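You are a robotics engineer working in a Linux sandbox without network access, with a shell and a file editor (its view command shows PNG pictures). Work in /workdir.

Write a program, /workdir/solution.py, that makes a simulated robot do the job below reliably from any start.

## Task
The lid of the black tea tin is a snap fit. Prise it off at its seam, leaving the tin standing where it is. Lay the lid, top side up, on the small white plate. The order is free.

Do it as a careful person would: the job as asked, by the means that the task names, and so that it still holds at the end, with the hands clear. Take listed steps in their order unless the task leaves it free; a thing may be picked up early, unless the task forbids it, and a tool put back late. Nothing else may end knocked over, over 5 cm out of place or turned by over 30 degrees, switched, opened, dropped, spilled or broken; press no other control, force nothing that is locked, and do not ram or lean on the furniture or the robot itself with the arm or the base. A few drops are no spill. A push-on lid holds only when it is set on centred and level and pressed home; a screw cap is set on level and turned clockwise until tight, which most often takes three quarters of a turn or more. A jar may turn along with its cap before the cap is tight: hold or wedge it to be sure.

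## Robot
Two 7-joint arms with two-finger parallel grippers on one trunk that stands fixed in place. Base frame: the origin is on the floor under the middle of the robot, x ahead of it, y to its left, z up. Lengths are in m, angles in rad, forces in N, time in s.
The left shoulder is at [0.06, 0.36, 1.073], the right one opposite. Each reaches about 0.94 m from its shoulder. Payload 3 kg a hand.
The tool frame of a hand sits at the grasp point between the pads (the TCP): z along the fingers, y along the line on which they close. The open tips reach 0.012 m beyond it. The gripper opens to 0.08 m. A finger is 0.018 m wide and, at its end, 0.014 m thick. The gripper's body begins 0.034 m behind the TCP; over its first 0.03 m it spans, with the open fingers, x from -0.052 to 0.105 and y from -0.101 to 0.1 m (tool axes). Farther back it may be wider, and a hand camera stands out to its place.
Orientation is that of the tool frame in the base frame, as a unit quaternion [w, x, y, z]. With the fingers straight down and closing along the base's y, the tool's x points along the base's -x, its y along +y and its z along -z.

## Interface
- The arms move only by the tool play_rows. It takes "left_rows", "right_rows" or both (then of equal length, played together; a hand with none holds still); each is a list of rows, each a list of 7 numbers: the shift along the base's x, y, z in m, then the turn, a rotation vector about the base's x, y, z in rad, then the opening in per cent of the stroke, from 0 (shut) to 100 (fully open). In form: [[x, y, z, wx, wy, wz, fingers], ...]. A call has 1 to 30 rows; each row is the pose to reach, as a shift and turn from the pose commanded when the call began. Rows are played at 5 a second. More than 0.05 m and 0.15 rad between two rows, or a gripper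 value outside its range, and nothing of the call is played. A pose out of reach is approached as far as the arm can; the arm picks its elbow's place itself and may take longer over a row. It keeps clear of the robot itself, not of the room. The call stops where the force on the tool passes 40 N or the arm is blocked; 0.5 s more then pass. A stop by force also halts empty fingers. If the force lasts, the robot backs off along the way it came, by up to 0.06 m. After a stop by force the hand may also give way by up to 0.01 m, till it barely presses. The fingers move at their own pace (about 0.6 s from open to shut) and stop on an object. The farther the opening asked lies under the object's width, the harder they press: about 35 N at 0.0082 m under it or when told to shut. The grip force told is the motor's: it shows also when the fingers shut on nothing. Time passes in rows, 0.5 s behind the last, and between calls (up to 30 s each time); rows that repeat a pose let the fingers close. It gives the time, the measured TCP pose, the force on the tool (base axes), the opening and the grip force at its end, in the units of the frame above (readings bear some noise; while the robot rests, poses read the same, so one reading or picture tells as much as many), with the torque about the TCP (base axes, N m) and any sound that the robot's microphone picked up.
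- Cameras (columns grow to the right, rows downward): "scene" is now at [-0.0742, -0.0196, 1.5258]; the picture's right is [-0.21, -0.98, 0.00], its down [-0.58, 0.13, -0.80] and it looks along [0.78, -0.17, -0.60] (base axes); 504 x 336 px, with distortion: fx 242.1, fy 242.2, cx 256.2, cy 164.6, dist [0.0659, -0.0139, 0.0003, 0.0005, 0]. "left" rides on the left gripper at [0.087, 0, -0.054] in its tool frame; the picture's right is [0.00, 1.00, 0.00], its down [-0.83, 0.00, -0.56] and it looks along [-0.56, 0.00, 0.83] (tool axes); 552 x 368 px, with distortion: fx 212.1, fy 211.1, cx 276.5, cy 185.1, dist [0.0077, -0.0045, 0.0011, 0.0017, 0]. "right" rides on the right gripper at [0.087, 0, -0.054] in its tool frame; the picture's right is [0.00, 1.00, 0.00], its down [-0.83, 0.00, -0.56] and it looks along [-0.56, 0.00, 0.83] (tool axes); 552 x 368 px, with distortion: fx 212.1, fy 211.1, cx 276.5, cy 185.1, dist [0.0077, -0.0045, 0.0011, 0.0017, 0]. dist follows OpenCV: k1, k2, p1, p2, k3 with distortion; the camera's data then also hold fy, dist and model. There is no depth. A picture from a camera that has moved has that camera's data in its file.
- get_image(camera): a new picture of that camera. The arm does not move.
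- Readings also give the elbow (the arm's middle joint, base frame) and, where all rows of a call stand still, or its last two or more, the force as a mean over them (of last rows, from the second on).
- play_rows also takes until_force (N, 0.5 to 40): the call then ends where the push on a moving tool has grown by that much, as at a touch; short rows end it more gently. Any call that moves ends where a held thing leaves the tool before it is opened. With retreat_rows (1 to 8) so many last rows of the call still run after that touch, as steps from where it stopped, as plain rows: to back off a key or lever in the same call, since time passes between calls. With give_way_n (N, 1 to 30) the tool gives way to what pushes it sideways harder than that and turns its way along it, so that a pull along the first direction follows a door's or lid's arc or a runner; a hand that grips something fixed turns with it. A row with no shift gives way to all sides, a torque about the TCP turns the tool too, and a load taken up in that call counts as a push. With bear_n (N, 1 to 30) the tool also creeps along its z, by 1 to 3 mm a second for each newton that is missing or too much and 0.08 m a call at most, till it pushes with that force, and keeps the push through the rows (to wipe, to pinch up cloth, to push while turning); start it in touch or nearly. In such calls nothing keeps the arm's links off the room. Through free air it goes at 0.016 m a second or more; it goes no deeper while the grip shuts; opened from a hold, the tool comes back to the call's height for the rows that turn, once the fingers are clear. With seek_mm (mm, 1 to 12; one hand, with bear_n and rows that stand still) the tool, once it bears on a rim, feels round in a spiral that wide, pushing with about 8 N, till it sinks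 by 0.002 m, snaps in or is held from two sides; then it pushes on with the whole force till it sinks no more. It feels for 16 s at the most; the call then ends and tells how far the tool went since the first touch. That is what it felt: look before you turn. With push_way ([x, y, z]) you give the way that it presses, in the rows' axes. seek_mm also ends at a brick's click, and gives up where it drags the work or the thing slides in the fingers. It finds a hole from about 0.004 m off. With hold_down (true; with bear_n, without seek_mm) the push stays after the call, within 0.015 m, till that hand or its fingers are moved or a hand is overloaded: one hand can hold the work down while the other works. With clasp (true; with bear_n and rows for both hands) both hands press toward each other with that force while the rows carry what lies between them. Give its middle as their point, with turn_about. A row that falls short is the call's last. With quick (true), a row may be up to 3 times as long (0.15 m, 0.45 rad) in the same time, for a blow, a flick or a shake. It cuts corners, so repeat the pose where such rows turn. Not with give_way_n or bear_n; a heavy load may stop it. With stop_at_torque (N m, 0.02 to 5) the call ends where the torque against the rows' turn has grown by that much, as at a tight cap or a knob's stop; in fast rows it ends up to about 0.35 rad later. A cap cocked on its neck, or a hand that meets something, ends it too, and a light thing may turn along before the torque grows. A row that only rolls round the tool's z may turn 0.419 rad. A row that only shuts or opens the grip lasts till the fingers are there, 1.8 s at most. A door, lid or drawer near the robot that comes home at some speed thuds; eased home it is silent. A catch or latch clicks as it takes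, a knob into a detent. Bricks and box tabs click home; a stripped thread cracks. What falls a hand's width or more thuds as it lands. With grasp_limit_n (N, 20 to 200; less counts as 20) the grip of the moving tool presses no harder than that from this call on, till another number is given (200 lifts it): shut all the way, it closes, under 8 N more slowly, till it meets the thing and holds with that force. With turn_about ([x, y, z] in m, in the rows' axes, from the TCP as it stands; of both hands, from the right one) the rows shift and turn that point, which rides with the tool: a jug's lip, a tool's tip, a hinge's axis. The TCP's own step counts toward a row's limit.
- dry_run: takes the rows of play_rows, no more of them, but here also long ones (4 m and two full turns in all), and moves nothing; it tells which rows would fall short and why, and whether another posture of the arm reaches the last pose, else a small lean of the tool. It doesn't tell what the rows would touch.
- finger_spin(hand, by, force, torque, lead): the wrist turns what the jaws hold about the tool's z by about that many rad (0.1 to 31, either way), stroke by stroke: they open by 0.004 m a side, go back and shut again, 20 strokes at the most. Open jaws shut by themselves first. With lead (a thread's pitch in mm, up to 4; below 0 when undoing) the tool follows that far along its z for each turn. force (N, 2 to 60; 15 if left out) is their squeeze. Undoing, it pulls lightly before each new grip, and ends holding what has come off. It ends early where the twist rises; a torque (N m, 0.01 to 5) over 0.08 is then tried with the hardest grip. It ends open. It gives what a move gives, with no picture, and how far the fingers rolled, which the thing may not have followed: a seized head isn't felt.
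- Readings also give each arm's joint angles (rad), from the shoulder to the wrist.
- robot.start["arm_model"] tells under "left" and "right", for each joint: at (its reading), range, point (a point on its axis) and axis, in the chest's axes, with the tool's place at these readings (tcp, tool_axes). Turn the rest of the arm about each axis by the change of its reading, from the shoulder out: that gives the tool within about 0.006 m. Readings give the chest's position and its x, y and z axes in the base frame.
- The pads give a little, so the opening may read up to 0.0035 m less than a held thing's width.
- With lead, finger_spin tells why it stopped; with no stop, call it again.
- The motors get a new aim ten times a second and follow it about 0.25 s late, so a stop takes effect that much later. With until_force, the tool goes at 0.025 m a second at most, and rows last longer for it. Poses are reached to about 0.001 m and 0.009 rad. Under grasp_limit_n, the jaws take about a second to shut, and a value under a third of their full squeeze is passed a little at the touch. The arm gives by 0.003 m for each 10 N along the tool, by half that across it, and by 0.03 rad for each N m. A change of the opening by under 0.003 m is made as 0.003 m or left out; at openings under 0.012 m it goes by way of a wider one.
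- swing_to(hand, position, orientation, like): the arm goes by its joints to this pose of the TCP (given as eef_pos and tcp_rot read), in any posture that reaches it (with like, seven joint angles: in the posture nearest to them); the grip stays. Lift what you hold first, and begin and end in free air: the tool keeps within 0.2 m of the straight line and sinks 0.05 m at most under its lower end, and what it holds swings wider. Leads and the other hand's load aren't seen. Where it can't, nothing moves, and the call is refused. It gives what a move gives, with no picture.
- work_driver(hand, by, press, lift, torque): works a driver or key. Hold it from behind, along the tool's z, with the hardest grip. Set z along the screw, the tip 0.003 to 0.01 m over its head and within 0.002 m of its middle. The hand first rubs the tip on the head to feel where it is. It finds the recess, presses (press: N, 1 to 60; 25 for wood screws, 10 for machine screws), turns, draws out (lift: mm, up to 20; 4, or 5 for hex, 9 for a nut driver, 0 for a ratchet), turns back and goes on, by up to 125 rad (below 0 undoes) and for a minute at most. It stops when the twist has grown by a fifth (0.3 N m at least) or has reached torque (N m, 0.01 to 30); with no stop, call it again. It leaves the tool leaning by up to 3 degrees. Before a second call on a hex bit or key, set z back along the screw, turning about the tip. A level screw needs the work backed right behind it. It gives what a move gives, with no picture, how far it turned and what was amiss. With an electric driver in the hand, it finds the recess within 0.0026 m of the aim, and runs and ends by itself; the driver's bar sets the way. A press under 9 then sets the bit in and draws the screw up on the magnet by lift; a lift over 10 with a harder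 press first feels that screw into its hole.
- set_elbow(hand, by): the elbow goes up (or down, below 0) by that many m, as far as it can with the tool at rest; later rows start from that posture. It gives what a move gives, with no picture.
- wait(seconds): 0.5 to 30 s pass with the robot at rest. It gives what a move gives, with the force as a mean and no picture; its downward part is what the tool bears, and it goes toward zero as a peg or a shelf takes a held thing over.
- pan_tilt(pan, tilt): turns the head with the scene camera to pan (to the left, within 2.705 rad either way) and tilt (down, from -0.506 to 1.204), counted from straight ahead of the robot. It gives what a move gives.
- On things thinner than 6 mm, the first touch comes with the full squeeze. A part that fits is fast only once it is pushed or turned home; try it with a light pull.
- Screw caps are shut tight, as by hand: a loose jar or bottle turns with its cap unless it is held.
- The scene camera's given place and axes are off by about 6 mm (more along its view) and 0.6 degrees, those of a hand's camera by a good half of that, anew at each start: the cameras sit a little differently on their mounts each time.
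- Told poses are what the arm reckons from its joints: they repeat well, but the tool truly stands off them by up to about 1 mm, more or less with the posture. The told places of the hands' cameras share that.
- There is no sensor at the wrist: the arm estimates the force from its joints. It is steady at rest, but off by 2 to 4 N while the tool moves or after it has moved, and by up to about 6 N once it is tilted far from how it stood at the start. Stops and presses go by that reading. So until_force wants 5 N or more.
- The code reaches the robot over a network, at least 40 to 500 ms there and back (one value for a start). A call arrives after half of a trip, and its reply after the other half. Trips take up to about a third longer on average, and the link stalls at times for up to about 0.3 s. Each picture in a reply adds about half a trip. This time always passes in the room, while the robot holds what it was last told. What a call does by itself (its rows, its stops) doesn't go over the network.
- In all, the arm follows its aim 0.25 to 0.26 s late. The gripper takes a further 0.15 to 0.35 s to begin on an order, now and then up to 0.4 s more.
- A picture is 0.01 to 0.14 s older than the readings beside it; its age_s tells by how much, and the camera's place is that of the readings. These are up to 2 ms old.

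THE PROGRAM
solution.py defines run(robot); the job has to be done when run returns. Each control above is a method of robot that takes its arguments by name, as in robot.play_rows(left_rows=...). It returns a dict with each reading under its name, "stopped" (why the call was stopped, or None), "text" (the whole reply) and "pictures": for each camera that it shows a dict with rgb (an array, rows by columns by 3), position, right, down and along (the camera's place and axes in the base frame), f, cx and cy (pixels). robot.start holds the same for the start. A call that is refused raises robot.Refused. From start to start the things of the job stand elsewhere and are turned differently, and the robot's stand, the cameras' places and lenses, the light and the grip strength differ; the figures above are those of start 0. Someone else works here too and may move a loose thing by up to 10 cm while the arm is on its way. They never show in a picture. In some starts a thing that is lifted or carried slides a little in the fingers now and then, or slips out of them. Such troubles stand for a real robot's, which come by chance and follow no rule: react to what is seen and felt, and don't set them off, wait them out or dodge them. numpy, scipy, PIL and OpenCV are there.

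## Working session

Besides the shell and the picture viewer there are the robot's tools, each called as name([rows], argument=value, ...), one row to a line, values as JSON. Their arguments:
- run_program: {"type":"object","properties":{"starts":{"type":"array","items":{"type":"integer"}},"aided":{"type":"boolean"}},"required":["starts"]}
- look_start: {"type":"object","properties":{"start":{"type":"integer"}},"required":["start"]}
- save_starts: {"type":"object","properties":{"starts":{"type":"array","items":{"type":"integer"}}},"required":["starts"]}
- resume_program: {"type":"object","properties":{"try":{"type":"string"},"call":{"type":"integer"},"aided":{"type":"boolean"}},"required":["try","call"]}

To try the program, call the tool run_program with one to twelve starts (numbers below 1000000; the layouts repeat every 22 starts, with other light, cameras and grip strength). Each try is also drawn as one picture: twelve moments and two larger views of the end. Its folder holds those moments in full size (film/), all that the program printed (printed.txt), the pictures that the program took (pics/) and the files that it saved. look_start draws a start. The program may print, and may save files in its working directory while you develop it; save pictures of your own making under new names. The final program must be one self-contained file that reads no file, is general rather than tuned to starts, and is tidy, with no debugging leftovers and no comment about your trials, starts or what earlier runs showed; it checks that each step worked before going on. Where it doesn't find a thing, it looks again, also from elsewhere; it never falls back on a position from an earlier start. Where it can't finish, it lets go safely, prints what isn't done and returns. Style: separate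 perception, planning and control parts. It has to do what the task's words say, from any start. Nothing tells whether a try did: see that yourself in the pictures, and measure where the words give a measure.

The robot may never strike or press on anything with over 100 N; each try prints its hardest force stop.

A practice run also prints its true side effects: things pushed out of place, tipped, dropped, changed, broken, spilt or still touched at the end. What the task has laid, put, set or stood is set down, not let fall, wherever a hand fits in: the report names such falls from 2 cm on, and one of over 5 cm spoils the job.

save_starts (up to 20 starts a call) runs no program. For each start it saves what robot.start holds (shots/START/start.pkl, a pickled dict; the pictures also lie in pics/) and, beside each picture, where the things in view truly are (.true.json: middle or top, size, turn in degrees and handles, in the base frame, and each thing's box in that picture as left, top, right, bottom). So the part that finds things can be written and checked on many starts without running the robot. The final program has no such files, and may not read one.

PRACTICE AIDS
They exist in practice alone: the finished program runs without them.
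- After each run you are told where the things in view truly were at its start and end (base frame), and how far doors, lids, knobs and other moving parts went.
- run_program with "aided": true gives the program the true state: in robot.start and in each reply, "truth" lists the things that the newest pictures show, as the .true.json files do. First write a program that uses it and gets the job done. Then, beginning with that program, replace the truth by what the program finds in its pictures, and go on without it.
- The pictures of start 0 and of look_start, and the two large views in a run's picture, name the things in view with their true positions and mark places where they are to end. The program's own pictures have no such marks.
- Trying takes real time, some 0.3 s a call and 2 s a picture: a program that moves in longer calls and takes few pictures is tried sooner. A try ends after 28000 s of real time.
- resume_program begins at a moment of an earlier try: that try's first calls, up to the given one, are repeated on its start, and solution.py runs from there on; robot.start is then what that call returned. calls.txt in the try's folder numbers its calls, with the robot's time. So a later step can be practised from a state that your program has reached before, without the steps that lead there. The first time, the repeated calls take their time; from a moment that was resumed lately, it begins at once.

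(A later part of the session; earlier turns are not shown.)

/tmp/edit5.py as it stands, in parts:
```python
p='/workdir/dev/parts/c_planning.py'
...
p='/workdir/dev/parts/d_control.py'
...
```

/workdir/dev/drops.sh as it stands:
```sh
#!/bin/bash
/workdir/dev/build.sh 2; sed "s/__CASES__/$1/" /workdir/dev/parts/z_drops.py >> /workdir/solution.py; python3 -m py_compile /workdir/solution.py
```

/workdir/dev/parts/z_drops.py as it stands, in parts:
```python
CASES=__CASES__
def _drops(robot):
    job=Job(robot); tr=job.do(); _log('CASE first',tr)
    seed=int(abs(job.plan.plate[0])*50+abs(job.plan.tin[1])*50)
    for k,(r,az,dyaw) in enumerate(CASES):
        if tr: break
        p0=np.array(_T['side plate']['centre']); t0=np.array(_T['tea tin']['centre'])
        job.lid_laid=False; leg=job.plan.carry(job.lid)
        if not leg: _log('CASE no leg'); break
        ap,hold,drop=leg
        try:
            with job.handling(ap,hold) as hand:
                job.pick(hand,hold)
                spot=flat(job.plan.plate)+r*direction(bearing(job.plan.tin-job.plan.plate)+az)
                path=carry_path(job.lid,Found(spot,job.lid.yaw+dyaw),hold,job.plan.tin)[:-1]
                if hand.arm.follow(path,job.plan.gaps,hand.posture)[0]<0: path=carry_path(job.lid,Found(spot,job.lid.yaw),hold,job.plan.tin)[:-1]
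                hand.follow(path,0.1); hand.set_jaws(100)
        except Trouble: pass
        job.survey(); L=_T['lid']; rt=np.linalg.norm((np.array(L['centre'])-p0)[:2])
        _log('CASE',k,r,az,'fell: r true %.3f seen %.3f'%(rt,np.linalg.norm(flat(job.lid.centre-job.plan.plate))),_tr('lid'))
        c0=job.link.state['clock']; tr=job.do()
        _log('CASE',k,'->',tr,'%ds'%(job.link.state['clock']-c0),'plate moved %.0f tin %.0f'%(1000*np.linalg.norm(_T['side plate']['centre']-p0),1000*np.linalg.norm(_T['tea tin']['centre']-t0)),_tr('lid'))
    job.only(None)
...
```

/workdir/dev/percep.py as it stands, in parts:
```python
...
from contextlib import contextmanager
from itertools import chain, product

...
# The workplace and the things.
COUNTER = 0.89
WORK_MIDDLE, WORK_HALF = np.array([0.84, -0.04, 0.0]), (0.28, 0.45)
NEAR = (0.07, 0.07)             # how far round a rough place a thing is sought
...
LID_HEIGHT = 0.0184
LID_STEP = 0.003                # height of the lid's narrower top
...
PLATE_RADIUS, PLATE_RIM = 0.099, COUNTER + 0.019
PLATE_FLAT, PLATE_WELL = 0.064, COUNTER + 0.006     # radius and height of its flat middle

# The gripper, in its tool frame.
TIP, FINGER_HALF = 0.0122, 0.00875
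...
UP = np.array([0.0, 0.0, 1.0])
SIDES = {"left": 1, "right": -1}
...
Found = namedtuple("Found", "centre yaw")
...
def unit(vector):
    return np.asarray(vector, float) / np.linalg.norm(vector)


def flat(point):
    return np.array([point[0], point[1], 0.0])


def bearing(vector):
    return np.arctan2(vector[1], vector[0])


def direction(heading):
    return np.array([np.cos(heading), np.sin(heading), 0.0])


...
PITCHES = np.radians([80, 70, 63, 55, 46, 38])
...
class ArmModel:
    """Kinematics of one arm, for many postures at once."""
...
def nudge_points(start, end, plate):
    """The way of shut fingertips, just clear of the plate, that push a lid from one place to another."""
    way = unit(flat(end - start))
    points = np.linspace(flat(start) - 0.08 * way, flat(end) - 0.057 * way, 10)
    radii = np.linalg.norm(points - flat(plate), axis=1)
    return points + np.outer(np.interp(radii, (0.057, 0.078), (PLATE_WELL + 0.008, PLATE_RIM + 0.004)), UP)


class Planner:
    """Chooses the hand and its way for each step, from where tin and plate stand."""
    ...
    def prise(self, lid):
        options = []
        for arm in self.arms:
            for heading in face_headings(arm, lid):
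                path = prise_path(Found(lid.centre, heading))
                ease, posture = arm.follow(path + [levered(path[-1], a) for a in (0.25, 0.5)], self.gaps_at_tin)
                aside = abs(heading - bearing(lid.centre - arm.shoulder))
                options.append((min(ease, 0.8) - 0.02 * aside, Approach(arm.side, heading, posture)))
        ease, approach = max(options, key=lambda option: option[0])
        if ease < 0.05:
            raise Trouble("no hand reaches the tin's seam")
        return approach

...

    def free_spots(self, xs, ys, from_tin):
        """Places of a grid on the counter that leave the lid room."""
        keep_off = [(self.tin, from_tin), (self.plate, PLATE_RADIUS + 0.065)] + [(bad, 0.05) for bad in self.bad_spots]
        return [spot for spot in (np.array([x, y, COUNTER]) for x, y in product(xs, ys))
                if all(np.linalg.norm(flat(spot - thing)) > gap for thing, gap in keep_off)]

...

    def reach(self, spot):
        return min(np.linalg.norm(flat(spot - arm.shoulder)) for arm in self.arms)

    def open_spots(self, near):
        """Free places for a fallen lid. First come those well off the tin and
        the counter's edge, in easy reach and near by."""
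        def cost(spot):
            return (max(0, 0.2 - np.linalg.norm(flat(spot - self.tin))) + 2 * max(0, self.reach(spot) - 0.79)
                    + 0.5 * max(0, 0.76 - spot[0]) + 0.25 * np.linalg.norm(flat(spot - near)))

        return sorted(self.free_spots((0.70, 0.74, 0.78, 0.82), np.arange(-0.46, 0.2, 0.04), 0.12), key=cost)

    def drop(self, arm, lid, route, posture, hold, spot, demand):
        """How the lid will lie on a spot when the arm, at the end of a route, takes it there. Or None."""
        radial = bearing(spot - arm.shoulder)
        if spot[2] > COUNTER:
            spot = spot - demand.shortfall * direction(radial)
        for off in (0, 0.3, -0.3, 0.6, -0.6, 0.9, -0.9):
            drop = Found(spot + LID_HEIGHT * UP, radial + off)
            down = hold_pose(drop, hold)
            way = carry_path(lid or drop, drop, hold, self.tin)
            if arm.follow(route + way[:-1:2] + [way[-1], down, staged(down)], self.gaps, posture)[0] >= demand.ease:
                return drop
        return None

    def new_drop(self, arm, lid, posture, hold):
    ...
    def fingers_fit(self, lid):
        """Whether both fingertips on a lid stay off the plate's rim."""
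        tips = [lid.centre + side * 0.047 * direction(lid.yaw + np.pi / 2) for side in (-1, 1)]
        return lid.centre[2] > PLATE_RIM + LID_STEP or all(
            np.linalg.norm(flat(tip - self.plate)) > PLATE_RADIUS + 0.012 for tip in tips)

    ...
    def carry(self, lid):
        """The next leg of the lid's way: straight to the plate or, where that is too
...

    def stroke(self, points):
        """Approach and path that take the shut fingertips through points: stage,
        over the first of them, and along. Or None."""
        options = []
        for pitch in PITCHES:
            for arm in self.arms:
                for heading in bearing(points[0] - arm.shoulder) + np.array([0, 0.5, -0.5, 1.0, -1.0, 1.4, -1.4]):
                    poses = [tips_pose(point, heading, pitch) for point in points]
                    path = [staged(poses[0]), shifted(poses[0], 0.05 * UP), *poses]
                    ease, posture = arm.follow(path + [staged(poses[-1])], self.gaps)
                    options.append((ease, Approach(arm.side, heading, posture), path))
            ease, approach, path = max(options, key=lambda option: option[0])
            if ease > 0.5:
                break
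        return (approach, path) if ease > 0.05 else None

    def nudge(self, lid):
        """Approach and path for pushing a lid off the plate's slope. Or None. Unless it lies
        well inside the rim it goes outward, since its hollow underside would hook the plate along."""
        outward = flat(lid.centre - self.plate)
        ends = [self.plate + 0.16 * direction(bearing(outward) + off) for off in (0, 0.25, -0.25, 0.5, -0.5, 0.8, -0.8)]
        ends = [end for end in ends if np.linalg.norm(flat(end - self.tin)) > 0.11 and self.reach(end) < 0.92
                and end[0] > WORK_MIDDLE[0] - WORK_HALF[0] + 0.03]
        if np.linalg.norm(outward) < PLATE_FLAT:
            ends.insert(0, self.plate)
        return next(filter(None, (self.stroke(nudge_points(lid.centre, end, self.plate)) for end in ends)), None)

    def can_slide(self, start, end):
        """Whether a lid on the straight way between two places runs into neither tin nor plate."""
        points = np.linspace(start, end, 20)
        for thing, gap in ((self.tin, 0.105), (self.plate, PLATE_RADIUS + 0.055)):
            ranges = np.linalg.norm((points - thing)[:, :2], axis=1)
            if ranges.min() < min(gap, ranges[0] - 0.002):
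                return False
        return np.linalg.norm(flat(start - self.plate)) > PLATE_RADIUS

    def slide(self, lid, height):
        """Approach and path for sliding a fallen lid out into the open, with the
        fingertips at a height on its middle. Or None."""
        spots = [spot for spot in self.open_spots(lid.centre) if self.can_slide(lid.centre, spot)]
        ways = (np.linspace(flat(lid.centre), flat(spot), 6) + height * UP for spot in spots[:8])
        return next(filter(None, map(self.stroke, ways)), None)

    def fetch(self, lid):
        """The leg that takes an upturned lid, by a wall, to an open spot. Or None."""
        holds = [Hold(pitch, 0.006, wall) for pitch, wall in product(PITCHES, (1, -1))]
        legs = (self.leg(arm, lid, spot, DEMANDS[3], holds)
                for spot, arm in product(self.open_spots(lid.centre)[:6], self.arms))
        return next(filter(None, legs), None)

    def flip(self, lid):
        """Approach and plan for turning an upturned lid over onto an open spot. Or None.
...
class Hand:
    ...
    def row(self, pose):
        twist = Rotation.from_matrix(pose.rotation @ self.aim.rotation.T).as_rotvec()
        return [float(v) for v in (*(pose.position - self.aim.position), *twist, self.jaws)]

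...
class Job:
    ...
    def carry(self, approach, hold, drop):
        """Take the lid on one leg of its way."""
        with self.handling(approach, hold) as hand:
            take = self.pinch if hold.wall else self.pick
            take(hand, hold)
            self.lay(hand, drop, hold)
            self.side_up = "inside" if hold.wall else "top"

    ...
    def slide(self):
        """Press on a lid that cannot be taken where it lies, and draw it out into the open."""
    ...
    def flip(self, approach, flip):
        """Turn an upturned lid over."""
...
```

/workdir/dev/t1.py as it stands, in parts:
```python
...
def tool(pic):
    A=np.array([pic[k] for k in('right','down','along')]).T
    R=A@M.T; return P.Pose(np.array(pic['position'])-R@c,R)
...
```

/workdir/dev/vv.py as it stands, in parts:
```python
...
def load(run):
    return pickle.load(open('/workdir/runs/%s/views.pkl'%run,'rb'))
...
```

```bash
cd /workdir; cat > dev/lc.sh <<'E'
#!/bin/bash
# lc.sh run-prefix : logs of the drop harness
for d in /workdir/runs/$1*; do echo "== $(basename $d)"; grep -E "CASE|stage (nudge|slide|flip|feel)|!!|PLATE|stopped in" $d/log.txt | grep -v "touch, as asked\|until" | sed -E 's/; the commanded.*one.\]//; s/\(stopped in row.*left the tool.*/(left the tool)/; s/play_rows //; s/ side_up \w+//; s/Trouble //' | head -${2:-70} | cut -c1-${3:-135}; done
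E
chmod +x dev/lc.sh; dev/lc.sh 058_start34 70; dev/lc.sh 058_start46
```

```text
== 058_start34
  #1 PLATE sid(948 119 890-910 y-134 t0) lid(677 -78 988-1006 y36 t0)
  #57 t136 ['stopped in row 19 (left hand): the force on the tool changed by as much as was asked; the commanded pose now l'] lid(947 1
CASE first None
CASE 0 0.1 0 fell: r true 0.106 seen 0.094 lid(864 54 888-941 y-16 t18)
#98 stage nudge left heading -16 pitch 38 t228 lid(864 54 888-941 y-16 t18)
  #103 PLATE sid(913 118 890-910 y-117 t0) lid(829 3 889-930 y-16 t14)
#112 stage nudge left heading -19 pitch 63 t274 lid(829 3 889-930 y-15 t14)
#126 stage feel left heading -25 pitch 70 t316 lid(826 0 890-908 y-17 t0)
  #131 t337 ['stopped in row 17 (left hand): the force on the tool changed by as much as was asked; the commanded pose now l'] lid(826 
  #162 t415 ['stopped in row 18 (right hand): the force on the tool changed by as much as was asked; the commanded pose now '] lid(720 
  #194 t490 ['stopped in row 20 (left hand): the force on the tool changed by as much as was asked; the commanded pose now l'] lid(913 
CASE 0 -> None 296s plate moved 35 tin 0 lid(913 117 896-914 y-16 t0)
CASE 1 0.085 0.3 fell: r true 0.088 seen 0.084 lid(865 44 910-928 y1 t0)
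#238 stage nudge left heading -16 pitch 55 t585 lid(865 44 910-928 y1 t0)
#252 stage feel right heading 24 pitch 70 t630 lid(841 -9 890-908 y-10 t0)
  #258 t654 ['stopped in row 17 (right hand): the force on the tool changed by as much as was asked; the commanded pose now '] lid(841 
  #289 t733 ['stopped in row 18 (right hand): the force on the tool changed by as much as was asked; the commanded pose now '] lid(720 
  #331 t823 ['stopped in row 18 (left hand): the force on the tool changed by as much as was asked; the commanded pose now l'] lid(911 
CASE 1 -> None 272s plate moved 0 tin 0 lid(911 116 896-914 y-16 t0)
CASE 2 0.07 -0.3 fell: r true 0.068 seen 0.065 lid(851 91 895-935 y-17 t11)
#371 stage nudge left heading -15 pitch 46 t912 lid(851 91 895-935 y-17 t11)
  #376 t931 ['stopped in row 4 (left hand): the force on the tool changed by as much as was asked; the commanded pose now li'] lid(851 
  #376 PLATE sid(908 121 890-910 y-112 t0) lid(851 88 895-935 y-11 t11)
#385 stage nudge left heading 5 pitch 70 t951 lid(851 88 895-934 y-11 t11)
  #390 t974 ['stopped in row 26 (left hand): the force on the tool changed by as much as was asked; the commanded pose now l'] lid(898 
#399 stage feel left heading -17 pitch 63 t994 lid(898 114 896-914 y-7 t0)
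  #404 t1014 ['stopped in row 16 (left hand): the force on the tool changed by as much as was asked; the commanded pose now l'] lid(898
  #435 t1084 ['stopped in row 18 (left hand): the force on the tool changed by as much as was asked; the commanded pose now l'] lid(908
CASE 2 -> None 205s plate moved 6 tin 0 lid(908 118 896-914 y-16 t0)
CASE 3 0.12 0.6 fell: r true 0.122 seen 0.117 lid(873 4 889-933 y-28 t16)
#479 stage nudge left heading -18 pitch 55 t1181 lid(873 4 889-933 y-28 t16)
#494 stage feel left heading -25 pitch 55 t1230 lid(863 -18 890-908 y-31 t0)
  #500 t1254 ['stopped in row 18 (left hand): the force on the tool changed by as much as was asked; the commanded pose now l'] lid(863
  #513 !! ('the right hand did not get where it should (fell short)',)
#522 stage nudge left heading -20 pitch 55 t1324 lid(863 -18 890-908 y-31 t0)
#538 stage nudge left heading -20 pitch 55 t1377 lid(863 -18 890-908 y-31 t0)
#554 stage feel left heading -25 pitch 55 t1430 lid(863 -18 890-908 y-31 t0)
  #560 t1454 ['stopped in row 18 (left hand): the force on the tool changed by as much as was asked; the commanded pose now l'] lid(863
#570 stage slide right heading 23 pitch 63 t1481 lid(863 -18 890-908 y-31 t0)
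  #575 t1509 ['stopped in row 25 (right hand): the force on the tool changed by as much as was asked; the commanded pose now '] lid(863
  #610 t1599 ['stopped in row 18 (left hand): the force on the tool changed by as much as was asked; the commanded pose now l'] lid(907
CASE 3 -> None 452s plate moved 0 tin 0 lid(907 118 896-914 y-16 t0)
CASE 4 0.093 -0.6 fell: r true 0.099 seen 0.088 lid(810 105 890-943 y10 t27)
#654 stage nudge left heading -16 pitch 63 t1693 lid(810 105 890-943 y10 t27)
#668 stage feel left heading -20 pitch 80 t1738 lid(768 104 890-908 y-2 t0)
  #673 t1759 ['stopped in row 17 (left hand): the force on the tool changed by as much as was asked; the commanded pose now l'] lid(768
  #704 t1830 ['stopped in row 18 (left hand): the force on the tool changed by as much as was asked; the commanded pose now l'] lid(908
CASE 4 -> None 168s plate moved 0 tin 0 lid(908 118 896-914 y-15 t0)
CASE 5 0.05 0 fell: r true 0.051 seen 0.049 lid(870 87 895-930 y-16 t8)
#748 stage nudge left heading -24 pitch 70 t1925 lid(870 87 895-930 y-16 t8)
#765 stage feel left heading -16 pitch 63 t1974 lid(901 126 896-914 y-16 t0)
  #770 t1995 ['stopped in row 18 (left hand): the force on the tool changed by as much as was asked; the commanded pose now l'] lid(901
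  #801 t2065 ['stopped in row 18 (left hand): the force on the tool changed by as much as was asked; the commanded pose now l'] lid(909
CASE 5 -> None 174s plate moved 0 tin 0 lid(909 119 896-914 y-16 t0)
== 058_start46
  #1 PLATE sid(719 56 890-910 y-20 t0) lid(711 -149 988-1006 y-57 t0)
  #55 t105 ['stopped in row 12 (right hand): the held thing left the tool lid(797 18 906-938 y-105 t173)
  #55 !! ('the right hand did not get where it should (left the tool)
#64 stage nudge left heading -25 pitch 70 t121 lid(793 33 894-938 y-120 t164)
#79 stage nudge left heading -24 pitch 70 t163 lid(855 11 890-908 y-114 t180)
#93 stage feel left heading -24 pitch 63 t202 lid(855 11 890-908 y-114 t180)
  #98 t223 ['stopped in row 30 (left hand): the force on the tool changed by as much as was asked; the commanded pose now l'] lid(855 1
  #107 !! ('no hand reaches the lid where it lies',)
  #113 !! ('no hand reaches the lid where it lies',)
  #119 !! ('no hand reaches the lid where it lies',)
  #125 !! ('no hand reaches the lid where it lies',)
  #131 !! ('no hand reaches the lid where it lies',)
  #137 !! ('no hand reaches the lid where it lies',)
CASE first no hand reaches the lid where it lies
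```

```bash
cd /workdir; sed -i 's/grep -v "touch, as asked\\|until"/grep -v "as was asked"/' dev/lc.sh; dev/lc.sh 058_start36 70; dev/lc.sh 058_start39
```

```text
== 058_start36
  #1 PLATE sid(697 211 890-910 y125 t0) lid(785 -74 988-1006 y-132 t0)
CASE first None
CASE 0 0.1 0 fell: r true 0.103 seen 0.101 lid(720 111 888-942 y-104 t20)
#103 stage nudge left heading -15 pitch 80 t191 lid(720 111 888-942 y-104 t20)
#117 stage feel left heading -24 pitch 80 t231 lid(724 67 890-908 y-106 t0)
  #162 !! ('the fingers did not get round the lid',)
#170 stage nudge left heading -19 pitch 80 t329 lid(729 65 890-908 y-106 t0)
#184 stage feel left heading -24 pitch 80 t366 lid(729 65 890-908 y-106 t0)
  #213 PLATE sid(697 210 887-918 y126 t3) lid(729 65 890-908 y-107 t0)
  #216 PLATE sid(696 210 890-910 y126 t0) lid(729 65 901-920 y-106 t0)
CASE 0 -> None 279s plate moved 1 tin 0 lid(692 210 896-914 y-48 t0)
CASE 1 0.085 0.3 fell: r true 0.089 seen 0.092 lid(743 135 910-928 y-30 t0)
#264 stage nudge left heading -14 pitch 80 t519 lid(743 135 910-928 y-30 t0)
#278 stage feel left heading 36 pitch 80 t559 lid(777 85 890-908 y-42 t0)
CASE 1 -> None 144s plate moved 0 tin 0 lid(695 208 896-914 y-13 t0)
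CASE 2 0.07 -0.3 fell: r true 0.069 seen 0.074 lid(694 141 895-934 y-13 t13)
#359 stage nudge left heading -13 pitch 80 t714 lid(694 141 895-934 y-13 t13)
  #364 PLATE sid(697 206 890-910 y126 t0) lid(682 71 889-929 y-14 t15)
#374 stage feel left heading -26 pitch 80 t756 lid(679 62 890-908 y-16 t0)
CASE 2 -> None 144s plate moved 4 tin 0 lid(694 206 896-914 y25 t0)
CASE 3 0.12 0.6 fell: r true 0.122 seen 0.122 lid(789 126 888-936 y10 t15)
#454 stage nudge left heading -15 pitch 80 t909 lid(789 126 888-936 y10 t15)
#468 stage feel left heading -19 pitch 80 t947 lid(813 108 890-908 y6 t0)
CASE 3 -> None 142s plate moved 0 tin 0 lid(695 205 896-914 y-13 t0)
CASE 4 0.093 -0.6 fell: r true 0.098 seen 0.095 lid(665 113 888-944 y14 t20)
#548 stage nudge left heading -15 pitch 80 t1104 lid(665 113 888-944 y14 t20)
#562 stage feel left heading -27 pitch 80 t1144 lid(646 69 890-908 y-3 t0)
CASE 4 -> None 140s plate moved 0 tin 0 lid(696 206 896-914 y25 t0)
CASE 5 0.05 0 fell: r true 0.049 seen 0.052 lid(707 158 895-928 y25 t9)
#638 stage nudge left heading -23 pitch 80 t1289 lid(707 158 895-928 y25 t9)
#652 stage feel left heading -15 pitch 80 t1329 lid(694 196 896-914 y29 t0)
CASE 5 -> None 144s plate moved 0 tin 0 lid(695 204 896-914 y-13 t0)
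== 058_start39
  #1 PLATE sid(832 -54 890-910 y-32 t0) lid(624 -212 988-1006 y108 t0)
  #54 t90 ['stopped in row 13 (right hand): the held thing left the tool lid(750 -151 889-933 y119 t15)
  #54 !! ('the right hand did not get where it should (left the tool)
#63 stage nudge right heading 20 pitch 80 t106 lid(750 -151 889-933 y119 t15)
#77 stage nudge right heading 20 pitch 80 t143 lid(734 -161 889-929 y113 t14)
#91 stage feel left heading -95 pitch 46 t179 lid(731 -161 890-908 y112 t0)
#106 stage slide right heading 17 pitch 80 t215 lid(731 -161 890-908 y112 t0)
CASE first None
CASE 0 0.1 0 fell: r true 0.104 seen 0.096 lid(744 -110 889-940 y118 t22)
#185 stage nudge right heading 24 pitch 80 t384 lid(744 -110 889-940 y118 t22)
#219 stage feel right heading 19 pitch 80 t452 lid(710 -136 890-908 y114 t0)
  #270 t549 ['stopped in row 4 (right hand): the held thing left the tool lid(828 -56 896-914 y113 t0)
  #270 !! ('the right hand did not get where it should (left the tool)
#279 stage feel right heading 22 pitch 70 t566 lid(828 -56 896-914 y113 t0)
CASE 0 -> None 279s plate moved 0 tin 0 lid(835 -53 896-914 y112 t0)
  #344 t689 ['stopped in row 10 (right hand): the held thing left the tool lid(790 -123 895-940 y133 t16)
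  #344 !! ('the right hand did not get where it should (left the tool)
CASE 1 0.085 0.3 fell: r true 0.081 seen 0.084 lid(790 -123 895-940 y133 t16)
#359 stage nudge right heading 21 pitch 70 t715 lid(790 -123 895-940 y133 t16)
  #364 PLATE sid(828 -65 890-910 y-34 t0) lid(773 -147 898-950 y134 t21)
#373 stage nudge right heading 20 pitch 80 t751 lid(769 -148 888-942 y137 t23)
#387 stage nudge right heading 19 pitch 80 t789 lid(737 -171 889-930 y119 t14)
#402 stage feel right heading 44 pitch 80 t827 lid(732 -173 890-908 y117 t0)
#418 stage slide right heading 16 pitch 80 t866 lid(732 -173 890-908 y117 t0)
CASE 1 -> None 270s plate moved 12 tin 0 lid(826 -65 896-914 y111 t0)
CASE 2 0.07 -0.3 fell: r true 0.071 seen 0.074 lid(760 -86 896-934 y112 t14)
#496 stage nudge right heading 21 pitch 70 t1034 lid(760 -86 896-934 y112 t14)
  #501 PLATE sid(808 -70 890-910 y-33 t0) lid(708 -106 902-956 y112 t26)
  #502 PLATE sid(794 -74 890-910 y-32 t0) lid(692 -113 904-957 y112 t27)
#511 stage nudge right heading 73 pitch 80 t1075 lid(696 -117 890-937 y111 t21)
#526 stage feel right heading 104 pitch 80 t1114 lid(655 -98 890-908 y112 t0)
  #540 !! ('no hand reaches the lid where it lies',)
  #546 !! ('no hand reaches the lid where it lies',)
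  #552 !! ('no hand reaches the lid where it lies',)
  #558 !! ('no hand reaches the lid where it lies',)
  #564 !! ('no hand reaches the lid where it lies',)
  #570 !! ('no hand reaches the lid where it lies',)
CASE 2 -> no hand reaches the lid where it lies 255s plate moved 35 tin 0 lid(655 -98 890-908 y112 t0)
```

```bash
cd /workdir; python3 - <<'E'
def sub(path, old, new):
    s=open(path).read(); assert s.count(old)==1,(path,old,s.count(old)); open(path,'w').write(s.replace(old,new))
C='dev/parts/c_planning.py'; D='dev/parts/d_control.py'
s=open(C).read()
a=s.index('    def nudge(self, lid):'); b=s.index('    def can_slide')
s=s[:a]+'''    def in_bounds(self, spot):
        """Whether a lid there is in reach and off the tin and the counter's edge."""
        return self.reach(spot) < 0.92 and np.linalg.norm(flat(spot - self.tin)) > 0.11 and spot[0] > COUNTER_FRONT + 0.055

    def nudge(self, lid):
        """Approach and path for pushing a lid off the plate's slope. Or None. A lid that
        leans inward is pushed inward and one that leans outward is pushed outward; the
        other way, it would take the plate along. Where in doubt, it is pushed sideways."""
        outward = flat(lid.centre - self.plate)
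        radius = np.linalg.norm(outward)
        offs = (0, 0.25, 0.5, 0.75) if radius > PLATE_RADIUS else (0.95, 0.75, 1.1, 0.55)
        ends = [self.plate + 0.16 * direction(bearing(outward) + sign * off) for off in offs for sign in (1, -1)]
        ends = [self.plate] * (radius < PLATE_TIPPING) + list(filter(self.in_bounds, ends))
        strokes = (self.stroke(nudge_points(lid.centre, end, self.plate), pitches)
                   for pitches, end in product((PITCHES[:4], PITCHES[4:]), ends))
        return next(filter(None, strokes), None)

'''+s[b:]
open(C,'w').write(s)
sub(C,'''[self.plate] * (radius < PLATE_TIPPING) + list(filter(self.in_bounds, ends))''','''([self.plate] if radius < LEANS_IN else []) + list(filter(self.in_bounds, ends))''')
sub(C,'''    def stroke(self, points):''','''    def stroke(self, points, pitches=PITCHES):''')
sub(C,'''        options = []
        for pitch in PITCHES:
            for arm in self.arms:''','''        options = []
        for pitch in pitches:
            for arm in self.arms:''')
sub(C,'PLATE_RADIUS + 0.012 for tip in tips','PLATE_RADIUS + 0.018 for tip in tips')
s=open(C).read()
a=s.index('    def free_spots'); b=s.index('    def drop(self')
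s=s[:a]+'''    def reach(self, spot):
        return min(np.linalg.norm(flat(spot - arm.shoulder)) for arm in self.arms)

    def free_spots(self, places, from_tin):
        """Those places on the counter that leave the lid room."""
        keep_off = [(self.tin, from_tin), (self.plate, PLATE_RADIUS + 0.065)] + [(bad, 0.05) for bad in self.bad_spots]
        return [spot for spot in (flat(place) + COUNTER * UP for place in places)
                if all(np.linalg.norm(flat(spot - thing)) > gap for thing, gap in keep_off)]

    def relay_spots(self):
        """Free places between the arms, the handiest first."""
        spots = self.free_spots(product((0.72, 0.76, 0.80), np.arange(-0.15, 0.16, 0.03)), 0.15)
        return sorted(spots, key=lambda spot: np.hypot(spot[0], abs(spot[1]) + 0.3))[:4]

    def awkwardness(self, spot, near):
        """Low for a place well off the tin and the counter's edge, in easy reach and near another."""
        return (max(0, 0.2 - np.linalg.norm(flat(spot - self.tin))) + 2 * max(0, self.reach(spot) - 0.79)
                + 0.5 * max(0, 0.76 - spot[0]) + 0.25 * np.linalg.norm(flat(spot - near)))

    def open_spots(self, near):
        """Free places for a fallen lid, the best first."""
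        spots = self.free_spots(product((0.70, 0.74, 0.78, 0.82), np.arange(-0.46, 0.2, 0.04)), 0.12)
        return sorted(spots, key=lambda spot: self.awkwardness(spot, near))

'''+s[b:]
open(C,'w').write(s)
sub(C,'''        spots = [spot for spot in self.open_spots(lid.centre) if self.can_slide(lid.centre, spot)]
        ways = (np.linspace(flat(lid.centre), flat(spot), 6) + height * UP for spot in spots[:8])
''','''        around = [lid.centre + distance * direction(angle)
                  for distance in (0.06, 0.11, 0.17) for angle in np.arange(0, 2 * np.pi, np.pi / 12)]
        around = sorted(filter(self.in_bounds, self.free_spots(around, 0.11)),
                        key=lambda spot: self.awkwardness(spot, lid.centre))
        spots = [spot for group in (self.open_spots(lid.centre), around)
                 for spot in [spot for spot in group if self.can_slide(lid.centre, spot)][:8]]
        ways = (np.linspace(flat(lid.centre), flat(spot), 6) + height * UP for spot in spots)
''')
A='dev/parts/a_head.py'
sub(A,'COUNTER = 0.89\n','COUNTER, COUNTER_FRONT = 0.89, 0.58\n')
sub(A,'''# radius and height of its flat middle
''','''# radius and height of its flat middle
LEANS_IN = 0.078                # a lid seen within this radius on the plate leans inward
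''')
E
dev/build.sh; cat dev/tplan.py | head -30; cat > dev/mc.py <<'E'
import sys,pickle,json,time,numpy as np
sys.path.insert(0,'/workdir/dev')
from percep import *
from multiprocessing import Pool
def layout(s):
    st=pickle.load(open(f'/workdir/shots/{s}/start.pkl','rb')); t=json.load(open(f'/workdir/shots/{s}/pics/000_scene.true.json'))
    t={x['name']:x for x in (t if isinstance(t,list) else t['things'])}
    return st,flat(t['tea tin']['centre']),flat(t['side plate']['centre'])
def one(a):
    s,k=a; st,tin,plate=layout(s); rng=np.random.default_rng(s*100+k)
    pl=Planner([ArmModel(st,x) for x in SIDES]); pl.tin,pl.plate=tin,plate
    while True:
        u=rng.uniform(.15,1); p=tin+u*(plate-tin)+np.r_[rng.normal(0,.02+.05*(1-u),2),0]
        if np.linalg.norm(p-tin)>.088 and p[0]>.62: break
    up='inside' if rng.random()<.35 else 'top'; lid=Found(p+(COUNTER+LID_HEIGHT)*UP,rng.uniform(0,1.57)); steps=[]; t0=time.time(); ok=False; p0=p; up0=up
    r=np.linalg.norm(p-plate)
    if r<.02: lid=Found(p+(PLATE_WELL+LID_HEIGHT)*UP,lid.yaw)
    elif r<.14:
        n=pl.nudge(lid)
        if not n: return s,k,False,np.round(p0[:2],2),up0,['no nudge r%.3f'%r],time.time()-t0
        path=n[1]; way=unit(flat(path[-1].position-path[2].position)); tip=flat(path[-1].position+path[-1].rotation@[-FINGER_HALF,0,TIP]); e=tip+.057*way
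        steps.append('nudge%d'%np.degrees(np.arcsin(-path[0].rotation[2,2]))+n[0].side[0])
        if np.linalg.norm(e-plate)<.01: lid=Found(plate-.01*way+(PLATE_WELL+LID_HEIGHT)*UP,lid.yaw)
        else: lid=Found(plate+.146*unit(e-plate)+(COUNTER+LID_HEIGHT)*UP,lid.yaw)
    if not pl.stroke([lid.centre-(LID_HEIGHT-LID_STEP)*UP]): return s,k,False,np.round(p0[:2],2),up0,steps+['no feel',np.round(lid.centre[:2],2)],time.time()-t0
    for _ in range(8):
        onp=np.linalg.norm(flat(lid.centre-plate))<.05
        if up=='top' and (pl.carry(lid) or onp): ok=True; break
        if up=='inside' and not onp and (f:=pl.flip(lid)):
            lid=Found(f[1].spot+LID_HEIGHT*UP,f[1].heading); up='top'; steps.append('flip'); continue
        if not onp:
            pl.bad_spots.append(lid.centre); sl=pl.slide(lid,COUNTER+(LID_STEP if up=='inside' else LID_HEIGHT))
            if sl:
                P=sl[1][-1]; lid=Found(flat(P.position+P.rotation@[-FINGER_HALF,0,TIP])+(COUNTER+LID_HEIGHT)*UP,lid.yaw); steps.append('slide'); continue
        if up=='inside' and (l:=pl.fetch(lid)):
            lid=l[2]; steps.append('fetch' if onp else 'FETCH'); continue
        steps.append(('stuck',up,np.round(lid.centre[:2],2).tolist())); break
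    return s,k,ok,np.round(p0[:2],2),up0,steps,time.time()-t0
if __name__=='__main__':
    n=int(sys.argv[1]); L=eval(sys.argv[2]) if len(sys.argv)>2 else range(22)
    with Pool(2) as p: R=p.map(one,[(s,k) for s in L for k in range(n)],1)
    print('ok',sum(r[2] for r in R),'of',len(R),'time mean %.1f max %.1f'%(np.mean([r[6] for r in R]),max(r[6] for r in R)))
    for r in R:
        if not r[2] or len(r[5])>3 or any(x in('FETCH','nudge46l','nudge46r','nudge38l','nudge38r','nudge45l','nudge45r','nudge37l','nudge37r') for x in map(str,r[5])): print(*r[:6],'%.0fs'%r[6])
E
cd dev; time OMP_NUM_THREADS=1 timeout 560 python3 mc.py 8
```

```text
import sys,time; sys.path.insert(0,'/workdir/dev')
from kin import load,truth
from percep import *
from multiprocessing import Pool
np.set_printoptions(precision=2,suppress=True,linewidth=160)
def mk(n):
    s=load(n); T=truth(n); L=np.array(T['lid']['centre']); P=np.array(T['side plate']['centre'])
    pl=Planner([ArmModel(s,h) for h in SIDES]); pl.tin,pl.plate=flat(L),flat(P)+PLATE_RIM*UP
    return pl,Found(flat(L)+TIN_TOP*UP,np.radians(T['lid']['yaw']))
def one(n):
    t0=time.time(); pl,lid=mk(n); A={a.side:a for a in pl.arms}; L=lid.centre; P=pl.plate
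    a=pl.prise(lid); line='%2d prise %5s %4.0f'%(n,a.side,np.degrees(a.heading-bearing(L-A[a.side].shoulder)))
    for k in range(3):
        r=pl.carry(lid)
        if not r: line+=' NONE'; break
        a,h,d=r
        line+=' | %5s p%.0f i%.0f off%4.0f -> %3.0f short %.0f'%(a.side,np.degrees(h.pitch),h.inset*1000,np.degrees(a.heading-bearing(lid.centre-A[a.side].shoulder)),np.degrees(d.yaw-bearing(d.centre-A[a.side].shoulder)),1000*np.linalg.norm(flat(d.centre-P)))
        if d.centre[2]>PLATE_RIM: break
        lid=d
    return line+' %.1fs'%(time.time()-t0)
if __name__=='__main__':
    for l in Pool().map(one,range(22)): print(l)
ok 164 of 176 time mean 2.5 max 17.5
0 7 True [ 0.71 -0.1 ] inside ['nudge79l', 'slide', 'slide', 'slide', 'slide', 'slide', 'flip'] 14s
3 1 True [0.95 0.19] inside ['nudge46l', 'fetch', 'flip'] 1s
3 6 False [1.   0.18] top ['no nudge r0.070'] 0s
3 7 False [0.92 0.17] top ['no nudge r0.083'] 0s
6 7 True [0.72 0.12] inside ['nudge79l', 'slide', 'slide', 'flip'] 3s
9 0 False [0.75 0.07] top ['no feel', array([0.75, 0.07])] 2s
9 3 False [0.77 0.07] top ['no feel', array([0.77, 0.07])] 1s
11 3 True [ 0.81 -0.02] inside ['slide', 'slide', 'slide', 'flip'] 5s
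11 4 True [0.72 0.12] inside ['nudge79l', 'fetch', 'slide', 'slide', 'flip'] 5s
13 6 False [ 0.94 -0.15] top ['no feel', array([ 0.94, -0.15])] 0s
14 6 True [0.84 0.02] inside ['slide', 'slide', 'slide', 'flip'] 6s
15 0 False [ 0.95 -0.07] top ['no feel', array([ 0.95, -0.07])] 0s
15 1 False [ 0.92 -0.16] inside ['no feel', array([ 0.92, -0.16])] 0s
15 2 True [0.92 0.08] inside ['nudge38l', 'fetch', 'flip'] 1s
15 3 False [0.93 0.06] top ['no nudge r0.055'] 0s
17 2 True [ 0.79 -0.07] inside ['nudge79r', 'fetch', 'slide', 'flip'] 8s
17 3 True [ 0.81 -0.02] inside ['nudge70l', 'fetch', 'slide', 'flip'] 9s
20 7 False [0.95 0.08] top ['no nudge r0.135'] 0s
21 1 True [ 0.86 -0.04] top ['nudge38l'] 5s
21 3 False [ 0.95 -0.12] top ['no feel', array([ 0.95, -0.12])] 0s
21 4 False [ 0.86 -0.11] top ['no nudge r0.095'] 3s
21 5 False [ 0.94 -0.12] top ['no feel', array([ 0.94, -0.12])] 0s
real	3m43.813s
user	7m21.436s
sys	0m0.150s
```

```bash
cd /workdir; python3 - <<'E'
def sub(path, old, new):
    s=open(path).read(); assert s.count(old)==1,(path,old,s.count(old)); open(path,'w').write(s.replace(old,new))
C='dev/parts/c_planning.py'
s=open(C).read()
a=s.index('        around = [lid.centre + distance'); b=s.index('        ways = (np.linspace(flat(lid.centre)')
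s=s[:a]+'''        clear = partial(self.can_slide, lid.centre)
        spots = chain(islice(filter(clear, self.open_spots(lid.centre)), 8),
                      islice(filter(clear, self.spots_around(lid.centre)), 8))
'''+s[b:]
open(C,'w').write(s)
sub(C,'''    def drop(self, arm, lid, route''','''    def spots_around(self, near):
        """Free places a short way from a lid that is hemmed in, the best first."""
        places = [near + distance * direction(angle)
                  for distance in (0.06, 0.11, 0.17) for angle in np.arange(0, 2 * np.pi, np.pi / 12)]
        spots = filter(self.in_bounds, self.free_spots(places, 0.11))
        return sorted(spots, key=lambda spot: self.awkwardness(spot, near))

    def drop(self, arm, lid, route''')
s=open(C).read()
a=s.index('    def in_bounds'); b=s.index('    def nudge(self, lid)'); s=s[:a]+s[b:]; open(C,'w').write(s)
sub(C,'''    def free_spots(self''','''    def in_bounds(self, spot):
        """Whether a lid there is in reach, and off the tin and the counter's edge."""
        return (self.reach(spot) < 0.92 and np.linalg.norm(flat(spot - self.tin)) > 0.11
                and spot[0] > COUNTER_FRONT + 0.055)

    def free_spots(self''')
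sub('dev/parts/a_head.py','from itertools import chain, product','from functools import partial\nfrom itertools import chain, islice, product')
Z='dev/parts/z_drops.py'
sub(Z,"    for k,(r,az,dyaw) in enumerate(CASES):","    rng=np.random.default_rng(int(job.plan.plate[0]*1e6))\n    for k,r in enumerate(CASES):\n        az,dyaw=np.round(rng.uniform(-.6,.6,2),2)")
E
dev/drops.sh "[0.083,0.091,0.073,0.105]"; awk 'length>120' dev/percep.py
```

```text
(no output)
```

run_program(starts=[34,46,39,1002,1010,44,40,47], aided=true)

```text
start 34: the program ran to its end; ended at 558 s after 190 calls; force stops 0; side effects: none; picture: runs/059_start34/film.png
truly, at the start (base frame, m): tea tin middle [0.677, -0.078, 0.946], turned 36.0 degrees; lid middle [0.677, -0.078, 0.997], turned 36.0 degrees; side plate middle [0.948, 0.119, 0.9], turned -134.0 degrees
truly, at the end (base frame, m): tea tin middle [0.678, -0.078, 0.946], turned 36.0 degrees; lid middle [0.905, -0.029, 0.899], turned 59.0 degrees; side plate middle [0.946, 0.119, 0.9], turned -132.0 degrees
truly, parts that move: pot cabinet drawer slides from 0 (shut) to 390 (open) mm: 0 at the start, 0 to 0 on the way, 0 at the end; gas range oven dial turns from 0 (shut) to 260 (open) degrees: 0 at the start, 0 to 0 on the way, 0 at the end
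troubles 6

start 46: the program ran to its end; ended at 357 s after 156 calls; force stops 0; side effects: none; picture: runs/059_start46/film.png
truly, at the start (base frame, m): tea tin middle [0.711, -0.149, 0.946], turned -57.0 degrees; lid middle [0.711, -0.149, 0.997], turned -57.0 degrees; side plate middle [0.719, 0.056, 0.9], turned -20.0 degrees; table spoon middle [0.736, -0.402, 0.895], turned -90.0 degrees
truly, at the end (base frame, m): tea tin middle [0.719, -0.172, 0.946], turned -74.0 degrees; lid middle [0.734, -0.09, 0.899], turned 3.0 degrees; side plate middle [0.719, 0.056, 0.9], turned -19.0 degrees
truly, parts that move: pot cabinet drawer slides from 0 (shut) to 390 (open) mm: 0 at the start, 0 to 0 on the way, 0 at the end; gas range oven dial turns from 0 (shut) to 260 (open) degrees: 0 at the start, 0 to 0 on the way, 0 at the end
troubles 6

start 39: the program ran to its end; ended at 1151 s after 572 calls; force stops 0; side effects: none; picture: runs/059_start39/film.png
truly, at the start (base frame, m): tea tin middle [0.624, -0.212, 0.946], turned 108.0 degrees; lid middle [0.624, -0.212, 0.997], turned 108.0 degrees; side plate middle [0.832, -0.054, 0.9], turned -32.0 degrees
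truly, at the end (base frame, m): tea tin middle [0.624, -0.212, 0.946], turned 108.0 degrees; lid middle [0.831, -0.053, 0.905], turned 112.0 degrees; side plate middle [0.832, -0.054, 0.9], turned -30.0 degrees
truly, parts that move: pot cabinet drawer slides from 0 (shut) to 390 (open) mm: 0 at the start, 0 to 0 on the way, 0 at the end; gas range oven dial turns from 0 (shut) to 260 (open) degrees: 0 at the start, 0 to 0 on the way, 0 at the end
troubles 2

start 1002: the program ran to its end; ended at 222 s after 131 calls; force stops 0; side effects: none; picture: runs/059_start1002/film.png
truly, at the start (base frame, m): tea tin middle [0.677, -0.078, 0.946], turned 36.0 degrees; lid middle [0.677, -0.078, 0.997], turned 36.0 degrees; side plate middle [0.948, 0.119, 0.9], turned -134.0 degrees; gas range oven dial middle [0.555, 0.447, 0.803], turned to 0.0 degrees (shut 0.0, open 260.0)
truly, at the end (base frame, m): tea tin middle [0.677, -0.078, 0.946], turned 36.0 degrees; lid middle [0.916, 0.046, 0.917], turned -33.0 degrees; side plate middle [0.948, 0.119, 0.9], turned -134.0 degrees
truly, parts that move: gas range oven dial turns from 0 (shut) to 260 (open) degrees: 0 at the start, 0 to 0 on the way, 0 at the end; pot cabinet drawer slides from 0 (shut) to 390 (open) mm: 0 at the start, 0 to 0 on the way, 0 at the end
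troubles 8

start 1010: the program ran to its end; ended at 584 s after 295 calls; force stops 0; side effects: none; picture: runs/059_start1010/film.png
truly, at the start (base frame, m): tea tin middle [0.805, -0.29, 0.946], turned 20.0 degrees; lid middle [0.805, -0.29, 0.997], turned 20.0 degrees; side plate middle [0.937, 0.215, 0.9], turned 50.0 degrees; table spoon middle [0.802, -0.405, 0.895], turned -90.0 degrees
truly, at the end (base frame, m): tea tin middle [0.805, -0.289, 0.946], turned 19.0 degrees; lid middle [0.932, 0.135, 0.917], turned -29.0 degrees; side plate middle [0.938, 0.214, 0.9], turned 44.0 degrees
truly, parts that move: pot cabinet drawer slides from 0 (shut) to 390 (open) mm: 0 at the start, 0 to 0 on the way, 0 at the end; gas range oven dial turns from 0 (shut) to 260 (open) degrees: 0 at the start, 0 to 0 on the way, 0 at the end
troubles 8

start 44: the program ran to its end; ended at 1005 s after 476 calls; force stops 0; side effects: none; picture: runs/059_start44/film.png
truly, at the start (base frame, m): tea tin middle [0.652, -0.298, 0.946], turned -154.0 degrees; lid middle [0.652, -0.298, 0.997], turned -154.0 degrees; side plate middle [0.728, 0.013, 0.9], turned 58.0 degrees; table spoon middle [0.64, -0.402, 0.895], turned -90.0 degrees
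truly, at the end (base frame, m): tea tin middle [0.653, -0.298, 0.946], turned -155.0 degrees; lid middle [0.725, 0.009, 0.905], turned -99.0 degrees; side plate middle [0.728, 0.013, 0.9], turned 60.0 degrees
truly, parts that move: pot cabinet drawer slides from 0 (shut) to 390 (open) mm: 0 at the start, 0 to 0 on the way, 0 at the end; gas range oven dial turns from 0 (shut) to 260 (open) degrees: 0 at the start, 0 to 0 on the way, 0 at the end
troubles 1

start 40: the program ran to its end; ended at 950 s after 473 calls; force stops 0; side effects: none; picture: runs/059_start40/film.png
truly, at the start (base frame, m): tea tin middle [0.79, -0.119, 0.946], turned -3.0 degrees; lid middle [0.79, -0.119, 0.997], turned -3.0 degrees; side plate middle [0.898, 0.292, 0.9], turned -146.0 degrees
truly, at the end (base frame, m): tea tin middle [0.79, -0.118, 0.946], turned -4.0 degrees; lid middle [0.915, 0.286, 0.905], turned -95.0 degrees; side plate middle [0.916, 0.286, 0.9], turned -171.0 degrees
truly, parts that move: pot cabinet drawer slides from 0 (shut) to 390 (open) mm: 0 at the start, 0 to 0 on the way, 0 at the end; gas range oven dial turns from 0 (shut) to 260 (open) degrees: 0 at the start, 0 to 0 on the way, 0 at the end
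troubles 0

start 47: the program ran to its end; ended at 477 s after 229 calls; force stops 0; side effects: none; picture: runs/059_start47/film.png
truly, at the start (base frame, m): tea tin middle [0.737, -0.021, 0.946], turned 20.0 degrees; lid middle [0.737, -0.021, 0.997], turned 20.0 degrees; side plate middle [0.969, 0.244, 0.9], turned -52.0 degrees; table spoon middle [0.802, -0.226, 0.895], turned -90.0 degrees; gas range oven dial middle [0.555, 0.447, 0.803], turned to 0.0 degrees (shut 0.0, open 260.0)
truly, at the end (base frame, m): tea tin middle [0.738, -0.021, 0.946], turned 20.0 degrees; lid middle [0.936, 0.168, 0.918], turned 158.0 degrees; side plate middle [0.969, 0.244, 0.9], turned -52.0 degrees
truly, parts that move: gas range oven dial turns from 0 (shut) to 260 (open) degrees: 0 at the start, 0 to 0 on the way, 0 at the end; pot cabinet drawer slides from 0 (shut) to 390 (open) mm: 0 at the start, 0 to 0 on the way, 0 at the end
troubles 7
```

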